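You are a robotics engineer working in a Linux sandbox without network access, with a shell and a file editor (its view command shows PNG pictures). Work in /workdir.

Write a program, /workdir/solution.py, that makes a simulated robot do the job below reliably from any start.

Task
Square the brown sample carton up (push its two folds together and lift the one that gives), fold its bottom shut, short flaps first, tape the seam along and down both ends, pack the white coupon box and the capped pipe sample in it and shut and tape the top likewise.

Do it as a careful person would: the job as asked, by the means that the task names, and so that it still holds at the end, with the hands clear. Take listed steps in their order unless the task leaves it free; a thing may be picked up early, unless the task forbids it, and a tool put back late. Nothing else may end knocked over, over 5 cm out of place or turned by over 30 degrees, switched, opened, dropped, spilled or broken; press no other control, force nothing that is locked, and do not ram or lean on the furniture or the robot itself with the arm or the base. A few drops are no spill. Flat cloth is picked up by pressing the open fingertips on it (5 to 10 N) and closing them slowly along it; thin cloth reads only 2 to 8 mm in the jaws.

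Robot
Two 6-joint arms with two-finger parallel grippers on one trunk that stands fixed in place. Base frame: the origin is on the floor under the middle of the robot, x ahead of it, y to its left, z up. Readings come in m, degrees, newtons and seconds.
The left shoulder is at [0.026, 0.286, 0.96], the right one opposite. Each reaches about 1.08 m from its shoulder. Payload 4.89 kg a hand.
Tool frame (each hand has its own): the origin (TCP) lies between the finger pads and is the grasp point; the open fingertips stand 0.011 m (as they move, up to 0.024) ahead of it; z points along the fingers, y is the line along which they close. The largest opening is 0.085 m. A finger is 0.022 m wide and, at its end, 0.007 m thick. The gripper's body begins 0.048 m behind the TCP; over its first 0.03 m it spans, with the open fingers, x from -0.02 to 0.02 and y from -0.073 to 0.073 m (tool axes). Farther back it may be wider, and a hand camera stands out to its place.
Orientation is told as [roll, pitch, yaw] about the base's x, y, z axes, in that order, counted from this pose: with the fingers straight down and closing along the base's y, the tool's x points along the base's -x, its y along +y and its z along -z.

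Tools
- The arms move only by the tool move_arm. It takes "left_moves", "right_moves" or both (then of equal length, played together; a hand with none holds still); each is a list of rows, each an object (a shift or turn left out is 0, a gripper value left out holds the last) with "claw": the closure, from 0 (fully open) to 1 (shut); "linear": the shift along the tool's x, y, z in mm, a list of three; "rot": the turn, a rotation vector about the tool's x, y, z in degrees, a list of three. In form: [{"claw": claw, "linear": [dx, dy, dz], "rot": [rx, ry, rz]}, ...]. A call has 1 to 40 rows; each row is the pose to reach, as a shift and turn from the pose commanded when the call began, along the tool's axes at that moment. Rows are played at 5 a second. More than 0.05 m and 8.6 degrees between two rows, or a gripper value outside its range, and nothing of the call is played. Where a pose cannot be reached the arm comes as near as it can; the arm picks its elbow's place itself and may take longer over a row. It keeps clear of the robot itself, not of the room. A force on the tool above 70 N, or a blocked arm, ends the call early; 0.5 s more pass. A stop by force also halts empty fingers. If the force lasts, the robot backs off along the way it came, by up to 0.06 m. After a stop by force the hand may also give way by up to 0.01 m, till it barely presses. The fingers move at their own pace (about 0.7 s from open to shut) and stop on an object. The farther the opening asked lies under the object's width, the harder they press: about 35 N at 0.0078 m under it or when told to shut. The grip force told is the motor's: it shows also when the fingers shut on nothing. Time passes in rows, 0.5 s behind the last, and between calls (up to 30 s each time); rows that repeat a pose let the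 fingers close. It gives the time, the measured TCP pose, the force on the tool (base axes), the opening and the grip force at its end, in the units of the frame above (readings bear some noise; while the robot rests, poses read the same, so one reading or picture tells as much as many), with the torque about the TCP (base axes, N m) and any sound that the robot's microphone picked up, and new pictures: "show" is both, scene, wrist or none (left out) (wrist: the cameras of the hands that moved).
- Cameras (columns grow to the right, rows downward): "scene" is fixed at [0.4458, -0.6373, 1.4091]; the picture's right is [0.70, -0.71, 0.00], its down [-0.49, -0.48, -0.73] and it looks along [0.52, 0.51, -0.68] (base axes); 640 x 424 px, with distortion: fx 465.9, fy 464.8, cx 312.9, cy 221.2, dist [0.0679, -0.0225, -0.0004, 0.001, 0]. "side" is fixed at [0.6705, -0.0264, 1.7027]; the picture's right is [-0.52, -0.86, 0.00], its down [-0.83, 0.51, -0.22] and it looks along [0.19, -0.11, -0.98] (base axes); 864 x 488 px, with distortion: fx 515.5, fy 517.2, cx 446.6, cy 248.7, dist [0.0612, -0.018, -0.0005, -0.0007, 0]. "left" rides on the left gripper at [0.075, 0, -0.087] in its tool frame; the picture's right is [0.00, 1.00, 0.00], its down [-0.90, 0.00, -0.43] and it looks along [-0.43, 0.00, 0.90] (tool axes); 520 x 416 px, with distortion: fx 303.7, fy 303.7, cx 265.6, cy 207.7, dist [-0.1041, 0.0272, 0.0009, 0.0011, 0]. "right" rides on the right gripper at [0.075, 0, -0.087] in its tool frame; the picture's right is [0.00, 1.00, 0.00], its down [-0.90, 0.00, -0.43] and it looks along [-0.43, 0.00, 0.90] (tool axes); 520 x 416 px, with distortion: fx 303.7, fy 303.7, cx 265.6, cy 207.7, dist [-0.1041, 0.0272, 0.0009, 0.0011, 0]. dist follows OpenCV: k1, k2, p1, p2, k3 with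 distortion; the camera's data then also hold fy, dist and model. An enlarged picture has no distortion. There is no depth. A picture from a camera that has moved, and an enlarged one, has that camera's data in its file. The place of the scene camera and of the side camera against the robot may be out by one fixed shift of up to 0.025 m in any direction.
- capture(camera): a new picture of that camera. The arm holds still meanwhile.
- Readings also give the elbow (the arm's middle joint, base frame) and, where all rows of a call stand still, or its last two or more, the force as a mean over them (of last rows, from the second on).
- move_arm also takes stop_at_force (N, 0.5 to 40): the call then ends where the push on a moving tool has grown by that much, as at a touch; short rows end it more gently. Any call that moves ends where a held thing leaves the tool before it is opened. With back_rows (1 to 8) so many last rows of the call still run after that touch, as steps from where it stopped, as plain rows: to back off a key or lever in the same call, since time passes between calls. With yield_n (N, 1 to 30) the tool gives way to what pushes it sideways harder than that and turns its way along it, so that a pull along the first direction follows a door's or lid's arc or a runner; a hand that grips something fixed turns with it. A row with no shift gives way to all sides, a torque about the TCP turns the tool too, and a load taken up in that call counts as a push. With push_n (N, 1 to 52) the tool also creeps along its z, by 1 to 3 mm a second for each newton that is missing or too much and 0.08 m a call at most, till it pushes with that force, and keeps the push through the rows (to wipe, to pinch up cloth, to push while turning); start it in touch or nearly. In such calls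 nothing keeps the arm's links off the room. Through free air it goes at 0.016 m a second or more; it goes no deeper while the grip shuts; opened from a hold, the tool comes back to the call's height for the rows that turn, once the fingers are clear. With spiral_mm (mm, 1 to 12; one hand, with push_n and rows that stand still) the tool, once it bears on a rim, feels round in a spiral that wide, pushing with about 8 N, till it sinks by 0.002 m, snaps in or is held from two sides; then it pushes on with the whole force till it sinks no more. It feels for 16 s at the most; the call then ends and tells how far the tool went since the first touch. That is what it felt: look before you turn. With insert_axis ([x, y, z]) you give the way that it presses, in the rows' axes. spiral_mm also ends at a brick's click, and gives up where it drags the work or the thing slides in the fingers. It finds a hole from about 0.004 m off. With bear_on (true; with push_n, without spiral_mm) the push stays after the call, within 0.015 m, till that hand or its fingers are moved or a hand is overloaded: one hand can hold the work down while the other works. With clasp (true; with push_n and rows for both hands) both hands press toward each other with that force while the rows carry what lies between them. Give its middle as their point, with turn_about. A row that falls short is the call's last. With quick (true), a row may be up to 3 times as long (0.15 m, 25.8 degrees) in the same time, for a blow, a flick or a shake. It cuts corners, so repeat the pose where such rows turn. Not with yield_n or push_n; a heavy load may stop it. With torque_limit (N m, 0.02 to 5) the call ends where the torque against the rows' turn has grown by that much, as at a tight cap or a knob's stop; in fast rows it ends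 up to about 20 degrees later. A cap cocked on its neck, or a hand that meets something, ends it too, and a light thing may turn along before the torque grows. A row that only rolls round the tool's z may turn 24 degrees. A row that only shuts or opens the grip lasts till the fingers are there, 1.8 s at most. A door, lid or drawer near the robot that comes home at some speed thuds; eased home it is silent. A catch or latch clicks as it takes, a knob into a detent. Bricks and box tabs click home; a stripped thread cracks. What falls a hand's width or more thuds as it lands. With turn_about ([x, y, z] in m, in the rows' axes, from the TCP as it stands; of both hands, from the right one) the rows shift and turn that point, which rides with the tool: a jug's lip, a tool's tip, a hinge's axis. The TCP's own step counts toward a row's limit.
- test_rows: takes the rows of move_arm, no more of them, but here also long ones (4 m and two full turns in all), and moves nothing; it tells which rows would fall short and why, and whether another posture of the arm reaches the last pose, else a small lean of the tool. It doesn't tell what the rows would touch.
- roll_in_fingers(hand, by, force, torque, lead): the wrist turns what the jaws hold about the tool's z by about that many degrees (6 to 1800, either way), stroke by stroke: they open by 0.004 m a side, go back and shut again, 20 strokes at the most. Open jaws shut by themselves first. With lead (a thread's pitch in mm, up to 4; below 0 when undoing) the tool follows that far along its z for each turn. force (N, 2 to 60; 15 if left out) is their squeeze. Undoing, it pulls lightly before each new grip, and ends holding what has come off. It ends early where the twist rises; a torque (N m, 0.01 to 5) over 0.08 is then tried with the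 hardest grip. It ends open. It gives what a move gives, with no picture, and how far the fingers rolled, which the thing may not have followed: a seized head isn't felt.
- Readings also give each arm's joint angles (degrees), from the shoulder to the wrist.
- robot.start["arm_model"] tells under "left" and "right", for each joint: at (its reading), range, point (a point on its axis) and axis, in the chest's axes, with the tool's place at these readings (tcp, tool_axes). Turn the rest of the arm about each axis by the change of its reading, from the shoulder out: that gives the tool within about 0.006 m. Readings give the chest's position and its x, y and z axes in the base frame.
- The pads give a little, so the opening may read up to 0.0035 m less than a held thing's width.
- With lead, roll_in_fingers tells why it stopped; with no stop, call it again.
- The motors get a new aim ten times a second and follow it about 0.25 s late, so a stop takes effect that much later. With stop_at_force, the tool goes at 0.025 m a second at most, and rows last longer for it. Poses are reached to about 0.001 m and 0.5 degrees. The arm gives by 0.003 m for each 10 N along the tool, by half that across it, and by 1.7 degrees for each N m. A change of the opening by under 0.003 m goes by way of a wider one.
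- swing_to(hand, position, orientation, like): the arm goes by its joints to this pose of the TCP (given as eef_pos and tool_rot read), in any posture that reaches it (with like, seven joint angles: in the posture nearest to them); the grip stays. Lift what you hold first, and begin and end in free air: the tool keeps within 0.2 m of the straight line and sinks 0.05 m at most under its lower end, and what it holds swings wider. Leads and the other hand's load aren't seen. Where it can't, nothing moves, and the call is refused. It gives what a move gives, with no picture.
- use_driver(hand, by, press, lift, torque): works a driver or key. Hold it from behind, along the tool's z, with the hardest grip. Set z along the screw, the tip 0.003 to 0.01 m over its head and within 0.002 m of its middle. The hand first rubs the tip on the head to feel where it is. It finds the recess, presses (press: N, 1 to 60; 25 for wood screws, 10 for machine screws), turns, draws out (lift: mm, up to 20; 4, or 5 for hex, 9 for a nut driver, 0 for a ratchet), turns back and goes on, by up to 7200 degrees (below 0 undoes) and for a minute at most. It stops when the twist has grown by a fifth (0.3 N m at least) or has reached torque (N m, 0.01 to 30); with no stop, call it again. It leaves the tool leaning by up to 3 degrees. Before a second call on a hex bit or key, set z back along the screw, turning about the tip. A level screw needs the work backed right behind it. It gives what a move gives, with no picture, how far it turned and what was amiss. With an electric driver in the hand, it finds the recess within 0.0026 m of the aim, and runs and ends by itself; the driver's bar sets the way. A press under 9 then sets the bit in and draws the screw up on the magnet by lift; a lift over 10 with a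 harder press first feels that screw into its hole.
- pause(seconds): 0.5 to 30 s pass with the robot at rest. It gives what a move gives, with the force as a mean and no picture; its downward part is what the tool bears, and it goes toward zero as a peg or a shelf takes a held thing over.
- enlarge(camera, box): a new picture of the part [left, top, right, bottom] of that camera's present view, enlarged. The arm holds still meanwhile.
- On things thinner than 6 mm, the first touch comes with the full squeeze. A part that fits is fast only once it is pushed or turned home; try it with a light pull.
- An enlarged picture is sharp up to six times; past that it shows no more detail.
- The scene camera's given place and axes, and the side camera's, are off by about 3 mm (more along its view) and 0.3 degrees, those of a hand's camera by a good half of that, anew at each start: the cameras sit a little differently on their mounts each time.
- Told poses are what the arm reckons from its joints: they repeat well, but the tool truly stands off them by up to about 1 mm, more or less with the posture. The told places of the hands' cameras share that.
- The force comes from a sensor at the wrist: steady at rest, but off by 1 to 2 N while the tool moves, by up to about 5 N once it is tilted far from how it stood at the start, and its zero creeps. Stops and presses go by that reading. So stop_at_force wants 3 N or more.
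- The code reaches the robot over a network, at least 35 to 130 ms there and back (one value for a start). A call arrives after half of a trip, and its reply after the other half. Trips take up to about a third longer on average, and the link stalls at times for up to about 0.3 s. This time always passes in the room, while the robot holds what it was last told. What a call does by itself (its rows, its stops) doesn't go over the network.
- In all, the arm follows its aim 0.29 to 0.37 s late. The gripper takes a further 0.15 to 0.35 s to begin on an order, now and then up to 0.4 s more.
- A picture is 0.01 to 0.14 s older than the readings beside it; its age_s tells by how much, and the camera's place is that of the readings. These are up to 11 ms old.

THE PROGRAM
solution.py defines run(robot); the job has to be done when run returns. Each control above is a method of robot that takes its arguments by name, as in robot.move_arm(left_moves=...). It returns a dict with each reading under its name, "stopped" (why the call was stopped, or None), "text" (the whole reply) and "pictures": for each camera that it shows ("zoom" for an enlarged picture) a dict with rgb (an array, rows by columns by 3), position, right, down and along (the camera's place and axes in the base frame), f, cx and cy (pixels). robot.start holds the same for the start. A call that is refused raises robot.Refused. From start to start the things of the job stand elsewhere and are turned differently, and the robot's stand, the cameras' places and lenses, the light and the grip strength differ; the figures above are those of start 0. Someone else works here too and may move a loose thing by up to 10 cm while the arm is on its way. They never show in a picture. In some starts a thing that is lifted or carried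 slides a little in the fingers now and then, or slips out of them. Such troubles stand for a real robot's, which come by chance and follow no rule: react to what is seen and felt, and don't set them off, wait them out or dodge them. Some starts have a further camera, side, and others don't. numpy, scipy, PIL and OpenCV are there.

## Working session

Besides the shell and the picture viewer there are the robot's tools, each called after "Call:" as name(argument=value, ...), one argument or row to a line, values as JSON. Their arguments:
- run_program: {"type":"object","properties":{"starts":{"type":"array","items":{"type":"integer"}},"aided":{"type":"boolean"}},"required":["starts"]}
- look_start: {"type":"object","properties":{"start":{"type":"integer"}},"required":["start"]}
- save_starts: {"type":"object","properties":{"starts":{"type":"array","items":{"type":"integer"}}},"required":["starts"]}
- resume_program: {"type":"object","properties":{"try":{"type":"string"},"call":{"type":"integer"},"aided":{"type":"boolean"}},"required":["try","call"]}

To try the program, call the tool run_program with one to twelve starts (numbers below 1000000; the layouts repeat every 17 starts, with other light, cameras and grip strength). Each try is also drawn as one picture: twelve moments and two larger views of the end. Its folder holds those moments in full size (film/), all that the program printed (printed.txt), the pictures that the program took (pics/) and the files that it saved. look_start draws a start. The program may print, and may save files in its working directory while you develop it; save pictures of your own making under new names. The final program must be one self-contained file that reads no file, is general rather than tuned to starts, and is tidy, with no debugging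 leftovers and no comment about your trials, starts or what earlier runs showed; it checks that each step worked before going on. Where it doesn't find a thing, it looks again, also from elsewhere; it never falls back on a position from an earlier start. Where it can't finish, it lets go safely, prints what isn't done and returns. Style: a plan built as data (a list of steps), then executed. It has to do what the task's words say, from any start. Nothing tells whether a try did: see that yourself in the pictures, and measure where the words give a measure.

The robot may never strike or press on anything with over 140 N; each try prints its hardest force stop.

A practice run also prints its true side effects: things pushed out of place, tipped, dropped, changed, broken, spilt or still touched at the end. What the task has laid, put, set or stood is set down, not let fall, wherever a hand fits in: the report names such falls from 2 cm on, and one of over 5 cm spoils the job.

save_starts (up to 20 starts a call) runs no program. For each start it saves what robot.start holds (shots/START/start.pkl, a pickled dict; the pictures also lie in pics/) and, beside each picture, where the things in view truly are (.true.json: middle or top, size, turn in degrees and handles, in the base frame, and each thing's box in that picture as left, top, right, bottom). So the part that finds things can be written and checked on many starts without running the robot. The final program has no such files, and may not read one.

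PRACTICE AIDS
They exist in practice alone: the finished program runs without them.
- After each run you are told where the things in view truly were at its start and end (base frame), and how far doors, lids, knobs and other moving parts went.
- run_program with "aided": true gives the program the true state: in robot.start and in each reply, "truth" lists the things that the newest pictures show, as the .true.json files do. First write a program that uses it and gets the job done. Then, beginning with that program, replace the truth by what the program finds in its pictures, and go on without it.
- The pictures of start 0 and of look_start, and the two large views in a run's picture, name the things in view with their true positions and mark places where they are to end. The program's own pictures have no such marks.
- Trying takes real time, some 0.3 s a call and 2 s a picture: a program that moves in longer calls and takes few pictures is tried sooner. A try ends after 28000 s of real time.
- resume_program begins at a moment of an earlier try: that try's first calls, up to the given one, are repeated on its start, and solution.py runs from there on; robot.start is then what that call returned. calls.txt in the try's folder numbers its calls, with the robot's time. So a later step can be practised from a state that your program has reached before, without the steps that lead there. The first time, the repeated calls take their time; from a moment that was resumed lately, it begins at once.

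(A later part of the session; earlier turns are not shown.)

```bash
cd /workdir; ls; wc -l src/*.py; ls runs | tail -30
```

```text
__pycache__
exp
geo.py
kin.py
last.sh
lay.py
lg.sh
lk.py
mk.sh
mock.py
mont.py
montage0.py
old
pics
res.sh
rl.sh
runs
shots
solution.py
src
st.sh
start0
sub.py
top.py
tp.py
v
vt.py
  226 src/core.py
   48 src/dbg.py
   77 src/eyes.py
  822 src/job.py
  124 src/things.py
  243 src/vision.py
 1540 total
042_start35
043_start26
044_start100
044_start101
044_start102
044_start103
044_start104
044_start105
044_start106
044_start107
044_start108
044_start109
044_start110
044_start111
045_start105
046_start105
047_start26
048_start26
049_start112
049_start113
049_start114
049_start115
049_start116
049_start117
049_start118
049_start119
049_start120
049_start121
049_start122
049_start123
```

```bash
cd /workdir; cat src/core.py src/things.py
```

```text
"""Squares up a flat carton, shuts and tapes its bottom, packs two samples, shuts and tapes its top."""
from collections import namedtuple
from dataclasses import dataclass, replace
from functools import partial
import itertools
import re

import cv2
import numpy as np
from scipy.optimize import least_squares
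from scipy.spatial.transform import Rotation

LEFT, RIGHT = "left", "right"
HANDS = (LEFT, RIGHT)
SIDE = {LEFT: 1, RIGHT: -1}
X, Y, Z = np.eye(3)
FINGERS_DOWN = np.diag([-1.0, 1.0, -1.0])
FINGER_HALF_WIDTH = 0.011
JAW_SPAN = 0.085
TABLE = 0.74


class Failed(Exception):
    """A step did not work."""


# ---------------------------------------------------------------- poses

def unit(v):
    v = np.asarray(v, float)
    return v / np.linalg.norm(v)


def sin(degrees):
    return np.sin(np.radians(degrees))


def cos(degrees):
    return np.cos(np.radians(degrees))


def wrap(degrees, period=360.0):
    return (degrees + period / 2) % period - period / 2


def rot(axis, degrees):
    return Rotation.from_rotvec(unit(axis) * np.radians(degrees)).as_matrix()


def pose(position=(0, 0, 0), axes=np.eye(3)):
    T = np.eye(4)
    T[:3, :3], T[:3, 3] = axes, position
    return T


def on_table(place):
    """The frame on the table top of a place given as (x, y, yaw)."""
    return pose((place[0], place[1], TABLE), rot(Z, place[2]))


def inverse(T):
    return pose(-T[:3, :3].T @ T[:3, 3], T[:3, :3].T)


def apply(T, points):
    return np.asarray(points, float) @ T[:3, :3].T + T[:3, 3]


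def raised(T, height):
    return pose(Z * height) @ T


def turn_between(A, B):
    return np.degrees(Rotation.from_matrix(A[:3, :3].T @ B[:3, :3]).as_rotvec())


def blend(A, B, t):
    turn = Rotation.from_rotvec(np.radians(turn_between(A, B)) * t).as_matrix()
    return pose(A[:3, 3] + t * (B[:3, 3] - A[:3, 3]), A[:3, :3] @ turn)


def apart(a, b):
    """The distance between two places on the table."""
    return float(np.hypot(a[0] - b[0], a[1] - b[1]))


def pitched(degrees):
    """Tool axes with the fingers tipped forward from straight down."""
    return rot(Y, -degrees) @ FINGERS_DOWN


def leaning(hand, degrees):
    """Tool axes with the wrist and its camera leaning out to the hand's own side."""
    return rot(Z, -90 * SIDE[hand]) @ pitched(degrees)


def claw_for(opening):
    return 1 - opening / JAW_SPAN


def fingertip_reach(claw):
    return np.interp(claw, [0, 0.2, 0.4, 0.7, 1], [0.011, 0.0165, 0.0205, 0.0235, 0.024])


def fingertips_at(point, axes, claw, edge=0):
    """The tool pose that brings the fingertips' middle, or an edge (1: on the camera's side), to a point."""
    return pose(np.asarray(point, float) - axes @ [edge * FINGER_HALF_WIDTH, 0, fingertip_reach(claw)], axes)


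# ---------------------------------------------------------------- arms

class Arms:
    """Moves the hands through poses given in the base frame."""

    def __init__(self, robot):
        self.robot = robot
        self.reading = robot.start
        self.feet = {hand: robot.start["arm_model"][hand]["point"][0] for hand in HANDS}
        self.told = {}
        self.holding = {}
        self.sounds = []
        self.resync(HANDS)

    def measured(self, hand):
        turn = Rotation.from_euler("xyz", self.reading[hand + "_tool_rot"], degrees=True)
        return pose(self.reading[hand + "_eef_pos"], turn.as_matrix() @ FINGERS_DOWN)

    def force(self, hand):
        return np.array(self.reading[hand + "_wrist_force"], float)

    def opening(self, hand):
        return self.reading[hand + "_opening"]

    def resync(self, hands):
        self.told.update({hand: self.measured(hand) for hand in hands})

    def move(self, ways, speed=0.2, spin=40.0, claw=None, hold=0, **options):
        """Takes each hand through its pose or list of poses; returns why they stopped short, if they did."""
        rows = self._rows(ways, speed, spin)
        rows += [rows[-1]] * hold
        while rows:
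            part = list(itertools.takewhile(self._within_half_turn, rows[:40]))
            moves = {hand + "_moves": [self._step(hand, row[hand], claw) for row in part] for hand in ways}
            self.reading = self.robot.move_arm(**moves, **options)
            self.told.update(part[-1])
            text, stop = self.reading["text"], self.reading["stopped"]
            self.sounds += re.findall(r"\w+", " ".join(re.findall(r"heard: (.*)", text)))
            if stop:
                self.resync(HANDS)
                if "left the tool" not in stop or any(hand in self.holding for hand in ways):
                    return stop
                left_at = re.search(r"row (\d+)", text)
                rest = rows[int(left_at[1]) - 1 if left_at else 0:] or rows[-1:]
                rows = self._rows({hand: [row[hand] for row in rest] for hand in ways}, speed, spin)
                continue
            short = [hand for hand in ways if hand + " hand out of reach" in text]
            if short:
                self.resync(short)
                return "the pose is out of reach"
            rows = rows[len(part):]
        return None

    def go(self, ways, **options):
        stop = self.move(ways, **options)
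        if stop:
            raise Failed("a move ended early: " + stop)

    def set_claw(self, hands, claw):
        self.holding = {hand: thing for hand, thing in self.holding.items() if hand not in hands}
        self.move({hand: self.told[hand] for hand in hands}, claw=claw, hold=3)

    def grip(self, hands, thing, width):
        """Shuts the fingers on a thing of that width."""
        self.set_claw(hands, 1.0)
        self.holding.update(dict.fromkeys(hands, thing))
        self.check_grip(hands, width)

    def check_grip(self, hands, width):
        for hand in hands:
            if not max(0.0015, width - 0.005) < self.opening(hand) < width + 0.005:
                raise Failed(f"the {hand} fingers stand {self.opening(hand):.4f} m apart, not {width:.4f} m")

    def load(self, hand):
        """What a hand has gripped and not lost."""
        return self.holding.get(hand) if self.opening(hand) > 0.0015 else None

    def press_down(self, hand, at_height, force):
        """Lowers the fingers, from just over a surface, until they bear on it with that force."""
        free, height = self.force(hand)[2], -0.007
        for _ in range(5):
            self.go({hand: at_height(height)}, speed=0.04, hold=2)
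            missing = force - (self.force(hand)[2] - free)
            if abs(missing) < 3:
                return
            height -= np.clip(missing * 0.0006, -0.006, 0.006)
        raise Failed(f"the {hand} fingers find nothing firm to press on")

    def reaches(self, hand, poses):
        try:
            reply = self.robot.test_rows(**{hand + "_moves": [self._step(hand, T, None) for T in poses]})
        except self.robot.Refused:
            return False
        return "fall short" not in reply["text"]

    def _rows(self, ways, speed, spin):
        ways = {hand: [self.told[hand], *np.reshape(way, (-1, 4, 4))] for hand, way in ways.items()}
        rows = []
        for k in range(max(map(len, ways.values())) - 1):
            legs = {hand: (way[min(k, len(way) - 1)], way[min(k + 1, len(way) - 1)]) for hand, way in ways.items()}
            seconds = max(max(np.linalg.norm(B[:3, 3] - A[:3, 3]) / speed, np.linalg.norm(turn_between(A, B)) / spin)
                          for A, B in legs.values())
            count = max(1, int(np.ceil(5 * seconds - 1e-6)))
            rows += [{hand: blend(A, B, (i + 1) / count) for hand, (A, B) in legs.items()} for i in range(count)]
        return rows

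    def _within_half_turn(self, row):
        return all(np.linalg.norm(turn_between(self.told[hand], T)) < 165 for hand, T in row.items())

    def _step(self, hand, T, claw):
        step = {"linear": ((inverse(self.told[hand]) @ T)[:3, 3] * 1000).tolist(),
                "rot": turn_between(self.told[hand], T).tolist()}
        if claw is not None:
            step["claw"] = float(claw)
        return step


# ---------------------------------------------------------------- the things of the job

CARD = 0.0036
HALF_LENGTH, HALF_WIDTH = 0.11, 0.075
SHORT_HINGE, LONG_HINGE, FLAP = 0.047, 0.0505, 0.075
BOTTOM, TOP = "bottom", "top"
OPEN, HALF_SHUT, SHUT = 0.0, 50.0, 90.0
FLAT, SQUARE = 2.0, 90.0
TAPE_WIDTH, TAPE_LEG = 0.048, 0.05
LYING = np.column_stack([Y, Z, X])


@dataclass(frozen=True, eq=False)
class Carton:
    """The carton's shape. Its own x runs along the seams, its z from the bottom to the top.

    attitude: its own axes in the frame of its place on the table
    corner: the angle between two walls at the folds
    bottom, top: how far the short and the long flaps of that end are folded in
    """
    attitude: np.ndarray
    corner: float = FLAT
    bottom: tuple = (OPEN, OPEN)
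    top: tuple = (OPEN, OPEN)
    name = "carton"

    def panels(self):
        """The corners of each wall and of its bottom and top flap, around the carton's middle."""
        slant = HALF_WIDTH * np.array([-cos(self.corner), sin(self.corner), 0])
        posts = [i * HALF_LENGTH * X + j * slant for i, j in ((-1, -1), (1, -1), (1, 1), (-1, 1))]
        panels = []
        for k in range(4):
            is_long = k % 2 == 0
            along = unit(posts[(k + 1) % 4] - posts[k])
            out = np.cross(along, Z)
            a, b = posts[k] + out * CARD / 2, posts[(k + 1) % 4] + out * CARD / 2
            hinge = Z * (LONG_HINGE if is_long else SHORT_HINGE)
            slot = along * (0.002 if is_long else 0.004)
            panels.append([a - hinge, b - hinge, b + hinge, a + hinge])
            for sign, folds in ((-1, self.bottom), (1, self.top)):
                flap = FLAP * (sign * Z * cos(folds[is_long]) - out * sin(folds[is_long]))
                c, d = a + slot + sign * hinge, b - slot + sign * hinge
                panels.append([c, d, d + flap, c + flap])
        return np.array(panels) @ self.attitude.T

    def middle_height(self):
        return max(CARD / 2 * abs(unit(np.cross(b - a, d - a))[2]) - min(a[2], b[2], c[2], d[2])
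                   for a, b, c, d in self.panels())

    def turned(self, axis, degrees):
        return replace(self, attitude=rot(axis, degrees) @ self.attitude)

    def folded(self, end, short, long):
        return replace(self, **{end: (short, long)})


def ring(centre, radius, height, count=16):
    return np.array([[centre[0], centre[1], height] + radius * rot(Z, 360 * k / count) @ X for k in range(count)])


def grid(xs, ys, *heights):
    return np.array(list(itertools.product(xs, ys, heights)))


class Thing:
    """A loose thing: points all over its outside, and the attitudes in which it can lie, the usual one first."""

    def __init__(self, name, hull, attitudes):
        self.name, self.hull = name, np.vstack(hull)
        self.rests = [self.resting(attitude) for attitude in attitudes]

    def resting(self, attitude):
        """Its own frame over a place on the table when it touches the table in that attitude."""
        return pose(-Z * (self.hull @ attitude[2]).min(), attitude)


class Gun(Thing):
    """The tape gun: x runs from the handle to the nose, y to the blade's side, z up from its side plate."""
    FLAT, ON_ROLL, FACE_DOWN, ON_ROLLER = range(4)
    height = 0.029
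    handle, handle_half_size, handle_rounding = np.array([0.003, 0, 0.032]), np.array([0.065, 0.011, 0.017]), 0.007
    roll, roll_radius = np.array([0.129, 0.0265, 0.0]), 0.054
    roller, roller_radius = np.array([0.2355, -0.0325, 0.0]), 0.012
    plate = np.array([[55, -15, 0], [55, 41, 0], [160, 42, 0], [241, -29, 0], [235, -39, 0], [190, -27, 0]]) / 1000
    middle = np.array([0.094, 0.018, 0.029])
    grasp = pose([0.043, 0, 0.03], pitched(35))

    def __init__(self):
        rims = [ring(centre, radius, self.height + z, 36) for z in (-0.025, 0.025)
                for centre, radius in ((self.roll, self.roll_radius), (self.roller, self.roller_radius))]
        super().__init__("tape gun", [grid([-0.06], (-0.011, 0.011), 0.017, 0.047), self.plate, *rims],
                         [np.eye(3), rot(Y, -21) @ rot(X, -90), rot(Y, -3) @ rot(X, 180), rot(Y, -6.5) @ rot(X, 90)])

    def shifted_grasp(self, shift):
        """The grasp moved by so many mm along the gun's x, y and z, and turned by degrees about its y and z."""
        return pose(self.grasp[:3, 3] + shift[:3] / 1000, rot(Z, shift[4]) @ rot(Y, shift[3]) @ self.grasp[:3, :3])


GUN = Gun()
BOX = Thing("coupon box", [grid(np.linspace(-0.045, 0.045, 9), (-0.025, 0, 0.025), -0.016, 0.016)],
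            [np.eye(3), rot(X, 90)])
PIPE = Thing("pipe sample", [ring((0, 0), 0.0255, z, 24) for z in (-0.022, 0, 0.022)], [np.eye(3), rot(X, 90)])
SAMPLES = (BOX, PIPE)


@dataclass(frozen=True, eq=False)
class Lie:
    """Where a loose thing lies, in which of its rests, and how well the pictures bear that out."""
    thing: Thing
    rest: int
    place: np.ndarray
    score: float = 0.0

    def frame(self):
        return on_table(self.place) @ self.thing.rests[self.rest]

    def size(self):
        return np.ptp(apply(self.thing.rests[self.rest], self.thing.hull), axis=0)

    def outline(self):
        return apply(self.frame(), self.thing.hull)[:, :2]

    def is_round(self):
        return self.thing is PIPE and self.rest == 0
```

```bash
cd /workdir; cat src/vision.py src/eyes.py
```

```text
# ---------------------------------------------------------------- seeing

SLOPES = 12
RED, ORANGE, PALE, BLUE = range(SLOPES, SLOPES + 4)


def ramp(values, low, high):
    return np.clip((values - low) / (high - low), 0, 1)


def log_levels(rgb, blur):
    return np.log(cv2.GaussianBlur(rgb.astype(np.float32), (0, 0), blur) + 15).transpose(2, 0, 1)


def evidence(rgb):
    """Maps of a picture, from 0 to 1: the edges of each slope, then each colour."""
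    r, g, b = log_levels(rgb, 0.7)
    tones = np.dstack([(r + g + b) / 3, 2 * (r - g), 1.2 * (g - b)])
    du, dv = (cv2.Sobel(tones, cv2.CV_32F, i, 1 - i, scale=1 / 8) for i in (1, 0))
    v, u = np.mgrid[-6:7, -6:7]
    maps = []
    for angle in np.arange(SLOPES) * 180 / SLOPES:
        c, s = float(cos(angle)), float(sin(angle))
        streak = np.exp(-(u * c + v * s) ** 2 / 16 - (v * c - u * s) ** 2 / 0.5)
        across, along = (np.linalg.norm(cv2.filter2D(d, -1, streak / streak.sum()), axis=2)
                         for d in (dv * c - du * s, du * c + dv * s))
        strength = np.maximum(across - 1.5 * along, 0)
        maps.append(strength / (strength + 0.025))
    red = ramp(r - g, 0.6, 0.8) * ramp(g - b, 0.45, 0.25)
    maps += [red, ramp(g - b, 0.55, 0.7), ramp(r - b, 0.35, 0.2) * ramp(b, 3.9, 4.2), ramp(b - r, 0.25, 0.5)]
    return np.array(maps, np.float32)


class View:
    """A picture of a hand's camera, with that hand's own fingers blanked out."""

    def __init__(self, picture, tool, opening):
        self.picture = picture
        self.camera = pose(picture["position"], np.column_stack([picture[k] for k in ("right", "down", "along")]))
        self.maps = evidence(picture["rgb"])
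        self.clear = np.pad(np.ones(np.subtract(self.maps.shape[1:], 4), np.uint8), 2)
        self.spread = {}
        tip, inner = fingertip_reach(claw_for(opening)), opening / 2
        for side, part in itertools.product((-1, 1), (
                ((-0.012, 0.012), (inner - 0.002, inner + 0.015), (tip - 0.04, tip + 0.001)),
                ((-0.021, 0.021), (inner - 0.004, 0.075), (-0.058, tip - 0.037)))):
            corners = np.array(list(itertools.product(*part))) * [1, side, 1]
            outline = np.column_stack(self.pixels(*apply(inverse(self.camera) @ tool, corners).T))
            cv2.fillConvexPoly(self.clear, cv2.convexHull(outline.astype(np.int32)), 0)

    def pixels(self, x, y, z):
        """Columns and rows of points given in the camera's frame."""
        p = self.picture
        k1, k2, p1, p2, k3 = map(float, p.get("dist", np.zeros(5)))
        z = np.maximum(z, 0.005)
        x, y = np.clip(x / z, -2, 2), np.clip(y / z, -2, 2)
        r2 = x * x + y * y
        scale = 1 + r2 * (k1 + r2 * (k2 + r2 * k3)) + 2 * (p1 * y + p2 * x)
        return p["f"] * (x * scale + p2 * r2) + p["cx"], p.get("fy", p["f"]) * (y * scale + p1 * r2) + p["cy"]

    def warmth(self, points):
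        """How much more red than blue shows at each point; NaN where the picture does not show it."""
        r, _, b = log_levels(self.picture["rgb"], 1.5)
        u, v = self.pixels(*np.moveaxis(apply(inverse(self.camera), points), -1, 0))
        spots = np.clip(v, 0, r.shape[0] - 1).astype(int), np.clip(u, 0, r.shape[1] - 1).astype(int)
        return np.where(self.clear[spots], (r - b)[spots], np.nan)

    def red_outline(self, last_row):
        """Rays, in the camera's frame, along the convex outline of the largest red patch."""
        p = self.picture
        r, g, b = log_levels(p["rgb"], 1)
        red = cv2.morphologyEx(((r - g > 0.45) & (g - b < 0.45)).astype(np.uint8), cv2.MORPH_OPEN, np.ones((7, 7)))
        patches = cv2.findContours(red, cv2.RETR_EXTERNAL, cv2.CHAIN_APPROX_NONE)[0]
        hull = cv2.convexHull(max(patches, key=cv2.contourArea, default=np.zeros((1, 1, 2), np.int32)))[:, 0]
        edge = np.vstack([np.linspace(a, b, 1 + abs(b - a).max()) for a, b in loop(hull)])[::4]
        edge = edge[(edge > 2).all(axis=1) & (edge < (red.shape[1] - 3, last_row)).all(axis=1), None]
        if len(edge) < 40:
            raise Failed("the gun's handle does not show in the hand")
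        lens = np.array([[p["f"], 0, p["cx"]], [0, p.get("fy", p["f"]), p["cy"]], [0, 0, 1]])
        flat = cv2.undistortPoints(edge, lens, np.array(p.get("dist", np.zeros(5)), float))[:, 0]
        return np.column_stack([flat, np.ones(len(flat))])

    def tolerant_maps(self, slack):
        """The maps with each edge widened by so many pixels and set against its surroundings."""
        slack = int(round(slack))
        if slack not in self.spread:
            disc = cv2.getStructuringElement(cv2.MORPH_ELLIPSE, (2 * slack + 1,) * 2)
            maps = self.maps * self.clear
            for k in range(SLOPES):
                wide = cv2.dilate(maps[k], disc)
                maps[k] = wide - cv2.blur(wide, (31 + 6 * slack,) * 2)
            self.spread[slack] = maps * self.clear
        return self.spread[slack]

    def match(self, model, frames, slack):
        """How well the model shows in each of the frames, which share their axes, give or take slack metres."""
        seen = inverse(self.camera) @ frames
        middle = pose(seen[:, :3, 3].mean(axis=0), seen[0, :3, :3])
        shown = model.visible_from(inverse(middle)[:3, 3])
        points, layers = model.points[shown], model.layers[shown]
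        du, dv = np.subtract(self.pixels(*apply(middle, points + 0.001 * model.tangents[shown]).T),
                             self.pixels(*apply(middle, points).T))
        layers = np.where(layers < SLOPES, np.rint(np.arctan2(dv, du) / np.pi * SLOPES).astype(int) % SLOPES, layers)
        offsets, origins = (points @ middle[:3, :3].T).astype(np.float32), seen[:, :3, 3].astype(np.float32)
        u, v = self.pixels(*(origins[:, k, None] + offsets[:, k] for k in range(3)))
        maps = self.tolerant_maps(slack * self.picture["f"] / np.linalg.norm(apply(middle, points.mean(axis=0))))
        u = np.clip(u + 0.5, 0, maps.shape[2] - 1).astype(np.int32)
        v = np.clip(v + 0.5, 0, maps.shape[1] - 1).astype(np.int32)
        weights = model.weights[shown]
        return maps[layers, v, u] @ weights / weights[weights > 0].sum()


class Model:
    """What a thing looks like: points on its edges, points of known colour and the panels that hide them."""

    def __init__(self, panels, edges, spacing, patches=()):
        self.panels = np.array(panels, float)
        marks = []
        for a, b in np.array(edges, float):
            count = max(1, round(np.linalg.norm(b - a) / spacing))
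            marks += [(a + (b - a) * (k + 0.5) / count, unit(b - a), 0, 1.0) for k in range(count)]
        edge_count = len(marks)
        for colour, share, points in patches:
            marks += [(point, np.zeros(3), colour, share * edge_count / len(points)) for point in points]
        self.points, self.tangents, self.layers, self.weights = map(np.array, zip(*marks))
        self.radius = np.linalg.norm(self.points[:, :2], axis=1).max()

    def visible_from(self, eye):
        corner = self.panels[:, 0]
        a, b = self.panels[:, 1] - corner, self.panels[:, 3] - corner
        normal = np.cross(a, b)
        normal /= np.linalg.norm(normal, axis=1, keepdims=True)
        point_side = np.einsum("npk,pk->np", self.points[:, None] - corner, normal)
        eye_side = np.einsum("pk,pk->p", eye - corner, normal)
        behind = point_side * np.sign(eye_side) < -0.0025
        share = point_side / np.where(behind, point_side - eye_side, 1)
        hit = self.points[:, None] + share[..., None] * (eye - self.points)[:, None] - corner
        s, t = (np.einsum("npk,pk->np", hit, e) / (e * e).sum(axis=1) for e in (a, b))
        return ~(behind & (abs(s - 0.5) < 0.51) & (abs(t - 0.5) < 0.51)).any(axis=1)


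def loop(points):
    return list(zip(points, np.roll(points, -1, axis=0)))


def rectangle(low, high, height):
    return grid((low[0], high[0]), (low[1], high[1]), height)[[0, 1, 3, 2]]


def prism(top, depth):
    """The panels and edges of an upright body with that top."""
    foot = top - depth * Z
    panels = [[a, b, b - depth * Z, a - depth * Z] for a, b in loop(top)]
    panels += [rectangle(face.min(axis=0), face.max(axis=0), face[0, 2]) for face in (top, foot)]
    return panels, loop(top) + loop(foot) + (list(zip(top, foot)) if len(top) == 4 else [])


def tape_track(end, y):
    """The corners of a line along the tape of one end, in the carton's own frame."""
    x, z = HALF_LENGTH + CARD, LONG_HINGE + CARD / 2
    corners = np.array([[-x, y, z - TAPE_LEG], [-x, y, z], [x, y, z], [x, y, z - TAPE_LEG]])
    return corners * [1, 1, 1 if end == TOP else -1]


def carton_model(carton):
    frame = pose(carton.middle_height() * Z, carton.attitude)
    panels = carton.panels() + carton.middle_height() * Z
    edges = []
    for k, (wall, *flaps) in enumerate(panels.reshape(4, 3, 4, 3)):
        edges.append((wall[[1, 2]] + panels[(3 * k + 3) % 12][[0, 3]]) / 2)
        for flap, folds in zip(flaps, (carton.bottom, carton.top)):
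            edges += loop(flap)[0 if folds[k % 2 == 0] else 1:1 if folds == (SHUT, SHUT) else 4]
    for end in (BOTTOM, TOP):
        if getattr(carton, end) == (SHUT, SHUT):
            for side in (-1, 1):
                edges += loop(apply(frame, tape_track(end, side * TAPE_WIDTH / 2)))[:3]
    return Model(panels, edges, 0.01)


def box_model(rest):
    *half, height = Lie(BOX, rest, None).size() * [0.5, 0.5, 1]
    along, across = np.linspace(-0.036, 0.036, 7), half[1] * np.array([-1, 1])
    around = np.vstack([grid(along, across + [-0.025, 0.025], height / 2),
                        grid((-0.07, 0.07), np.linspace(*across, 4), height / 2)])
    return Model(*prism(rectangle(np.negative(half), half, height), height), 0.005,
                 [(PALE, 0.2, grid(along, np.linspace(*0.72 * across, 3), height)), (PALE, -0.2, around),
                  (BLUE, 0.1, grid(along, 0.64 * across, height))])


def pipe_model(rest):
    radius, _, half_height = PIPE.hull.max(axis=0)
    frame = PIPE.rests[rest]
    caps = [ring((0, 0), r * radius, z * half_height) for r in (0.4, 0.88) for z in (-1, 1)]
    caps += [ring((0, 0), radius, z * half_height) for z in (-0.85, 0.85)]
    panels, edges = prism(ring((0, 0), radius, half_height, 24), 2 * half_height)
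    return Model(apply(frame, panels), apply(frame, edges), 0.004,
                 [(RED, 0.7, apply(frame, np.vstack(caps))), (RED, -0.6, ring((0, 0), 1.9 * radius, half_height)),
                  (ORANGE, -0.6, ring((0, 0), 1.9 * radius, 2 * half_height))])


def gun_model(rest):
    frame = GUN.rests[rest]
    faces = GUN.height + np.array([-0.025, 0.025])
    parts = [prism(rectangle((-0.06, -0.01), (0.064, 0.01), 0.046), 0.028),
             prism(ring(GUN.roll, GUN.roll_radius, faces[1], 24), 0.05),
             prism(ring(GUN.roller, GUN.roller_radius, faces[1], 12), 0.05),
             ([rectangle((0.055, -0.02), (0.18, 0.041), 0.003)],
              loop(GUN.plate) + loop(ring(GUN.roll, 0.037, faces[1], 24)))]
    panels, edges = (apply(frame, sum(lists, [])) for lists in zip(*parts))
    along = np.linspace(-0.05, 0.05, 9)
    handle = np.vstack([grid(along, (-0.005, 0.005), 0.018, 0.046), grid(along, (-0.01, 0.01), 0.024, 0.04)])
    patches = [(RED, 0.3, handle), (RED, 0.12, ring(GUN.roll, 0.028, faces[1])),
               (ORANGE, 0.12, np.vstack([ring(GUN.roll, 0.046, z) for z in faces])),
               (ORANGE, 0.12, np.vstack([ring(GUN.roll, GUN.roll_radius, z) for z in (0.014, 0.044)])),
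               (PALE, 0.08, grid(np.linspace(0.07, 0.17, 5), (-0.005, 0.025), 0.0))]
    return Model(panels, edges, 0.007, [(colour, share, apply(frame, points)) for colour, share, points in patches])


def scan(views, model, floor, middle, reach, step):
    """Scores the places on a grid around the middle; gives the best (score, place) for each turn."""
    steps = (step, step, np.degrees(1.3 * step / model.radius))
    xs, ys, turns = (m + s * np.arange(-np.ceil(r / s), np.ceil(r / s) + 1) for m, r, s in zip(middle, reach, steps))
    spots = grid(xs, ys, floor)
    found = []
    for turn in turns:
        frames = np.tile(pose(axes=rot(Z, turn)), (len(spots), 1, 1))
        frames[:, :3, 3] = spots
        scores = np.mean([view.match(model, frames, 0.6 * step) for view in views], axis=0)
        found.append((scores.max(), np.array([*spots[scores.argmax(), :2], turn])))
    return sorted(found, key=lambda pair: -pair[0])


def locate(views, model, middle, reach, floor=TABLE):
    """The best (score, place) of a model, searched from coarse to fine within reach of the middle."""
    turning = 1 if reach[2] else 0
    found = scan(views, model, floor, middle, reach, 0.009)
    for keep, span, step in ((4, 0.009, 0.003), (2, 0.003, 0.001)):
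        near = (span, span, turning * np.degrees(1.3 * span / model.radius))
        found = sorted((scan(views, model, floor, place, near, step)[0] for _, place in found[:keep]),
                       key=lambda pair: -pair[0])
    return found[0]


MODELS = {thing: [model_of(rest) for rest in range(len(thing.rests))]
          for thing, model_of in ((BOX, box_model), (PIPE, pipe_model), (GUN, gun_model))}
TURN_RANGES = {BOX: (90, 90), PIPE: (0, 90), GUN: (180,) * 4}
LEAST_SCORE = {BOX: 0.33, PIPE: 0.42, GUN: 0.35, Carton: 0.12}
SURE_SCORE = 0.43


class Eyes:
    """Finds the things of the job in the pictures of the hands' cameras."""

    def __init__(self, robot, arms):
        self.robot, self.arms = robot, arms

    def views(self, hands):
        return [View(self.robot.capture(camera=h)["pictures"][h], self.arms.measured(h), self.arms.opening(h))
                for h in hands]

    def find_carton(self, shapes, views, middle, reach):
        """The shape that fits best and its place, or None."""
        score, place, shape = max(((*locate(views, carton_model(shape), middle, reach), shape) for shape in shapes),
                                  key=lambda found: found[0])
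        return (shape, place) if score > LEAST_SCORE[Carton] else None

    def find_thing(self, thing, views, near, reach, floor=TABLE):
        """How a thing lies within reach of a point, or None."""
        best, lie = LEAST_SCORE[thing], None
        for rest, model in enumerate(MODELS[thing]):
            score, place = locate(views, model, (*near[:2], 0), (reach, reach, TURN_RANGES[thing][rest]), floor)
            if score > best:
                best, lie = score, Lie(thing, rest, place, score)
            if thing is GUN and rest == Gun.FLAT and score > SURE_SCORE:
                break
        return lie

    def hand_on_gun(self, as_gripped=None):
        """The right hand's shift on the gun (see Gun.shifted_grasp), from the handle's outline in its own camera.

        The outline leaves some play, so the fit leans toward the shift that was seen when the gun was gripped,
        and it takes the handle to slide out of the fingers rather than deeper into them.
        """
        view, = self.views([RIGHT])
        rays = view.red_outline(300)
        camera = inverse(self.arms.measured(RIGHT)) @ view.camera
        depths = np.geomspace(0.015, 0.2, 100)
        if as_gripped is None:
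            guess, pull = np.zeros(5), [0.3, 0.3, 0.3, 1, 1]
        else:
            guess, pull = as_gripped, [0.2, 1, 1.7, 3.1, 1]

        def misses(shift):
            points = apply(GUN.shifted_grasp(shift) @ camera, rays[:, None] * depths[:, None])
            beyond = abs(points - GUN.handle) - GUN.handle_half_size + GUN.handle_rounding
            distance = np.linalg.norm(np.maximum(beyond, 0), axis=2) + np.minimum(beyond.max(axis=2), 0)
            pixels = ((distance - GUN.handle_rounding) / depths).min(axis=1) * view.picture["f"]
            deeper = max(0, guess[2] - shift[2])
            return np.concatenate([np.arcsinh(pixels), (shift - guess) * pull, [4 * deeper]])

        fit = min((least_squares(misses, guess - [slid, 0, 0, 0, 0], ftol=1e-4) for slid in (0, 30)),
                  key=lambda option: option.cost)
        if np.median(abs(fit.fun)) > np.arcsinh(15):
            raise Failed("the gun's handle lies askew in the hand")
        return fit.x

    def taped_shares(self, carton, place, end, views):
        """How much tape shows on one end wall, along the seam and on the other end wall, each from 0 to 1."""
        frame = on_table(place) @ pose(carton.middle_height() * Z, carton.attitude)
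        tracks = np.array([apply(frame, tape_track(end, y * TAPE_WIDTH)) for y in (0, -0.9, 0.9)])
        shares = []
        for face in range(3):
            points = np.linspace(tracks[:, face], tracks[:, face + 1], 12)[2:-2]
            normal = frame[:3, :3] @ (-X, Z if end == TOP else -Z, X)[face]
            facing = [view for view in views if unit(view.camera[:3, 3] - points[0, 0]) @ normal > 0.2]
            tints = np.reshape([view.warmth(points) for view in facing], (-1, *points.shape[:2]))
            shares.append((tints[..., 0] - np.fmax(tints[..., 1], tints[..., 2]) > 0.2).any(axis=0).mean())
        return shares
```

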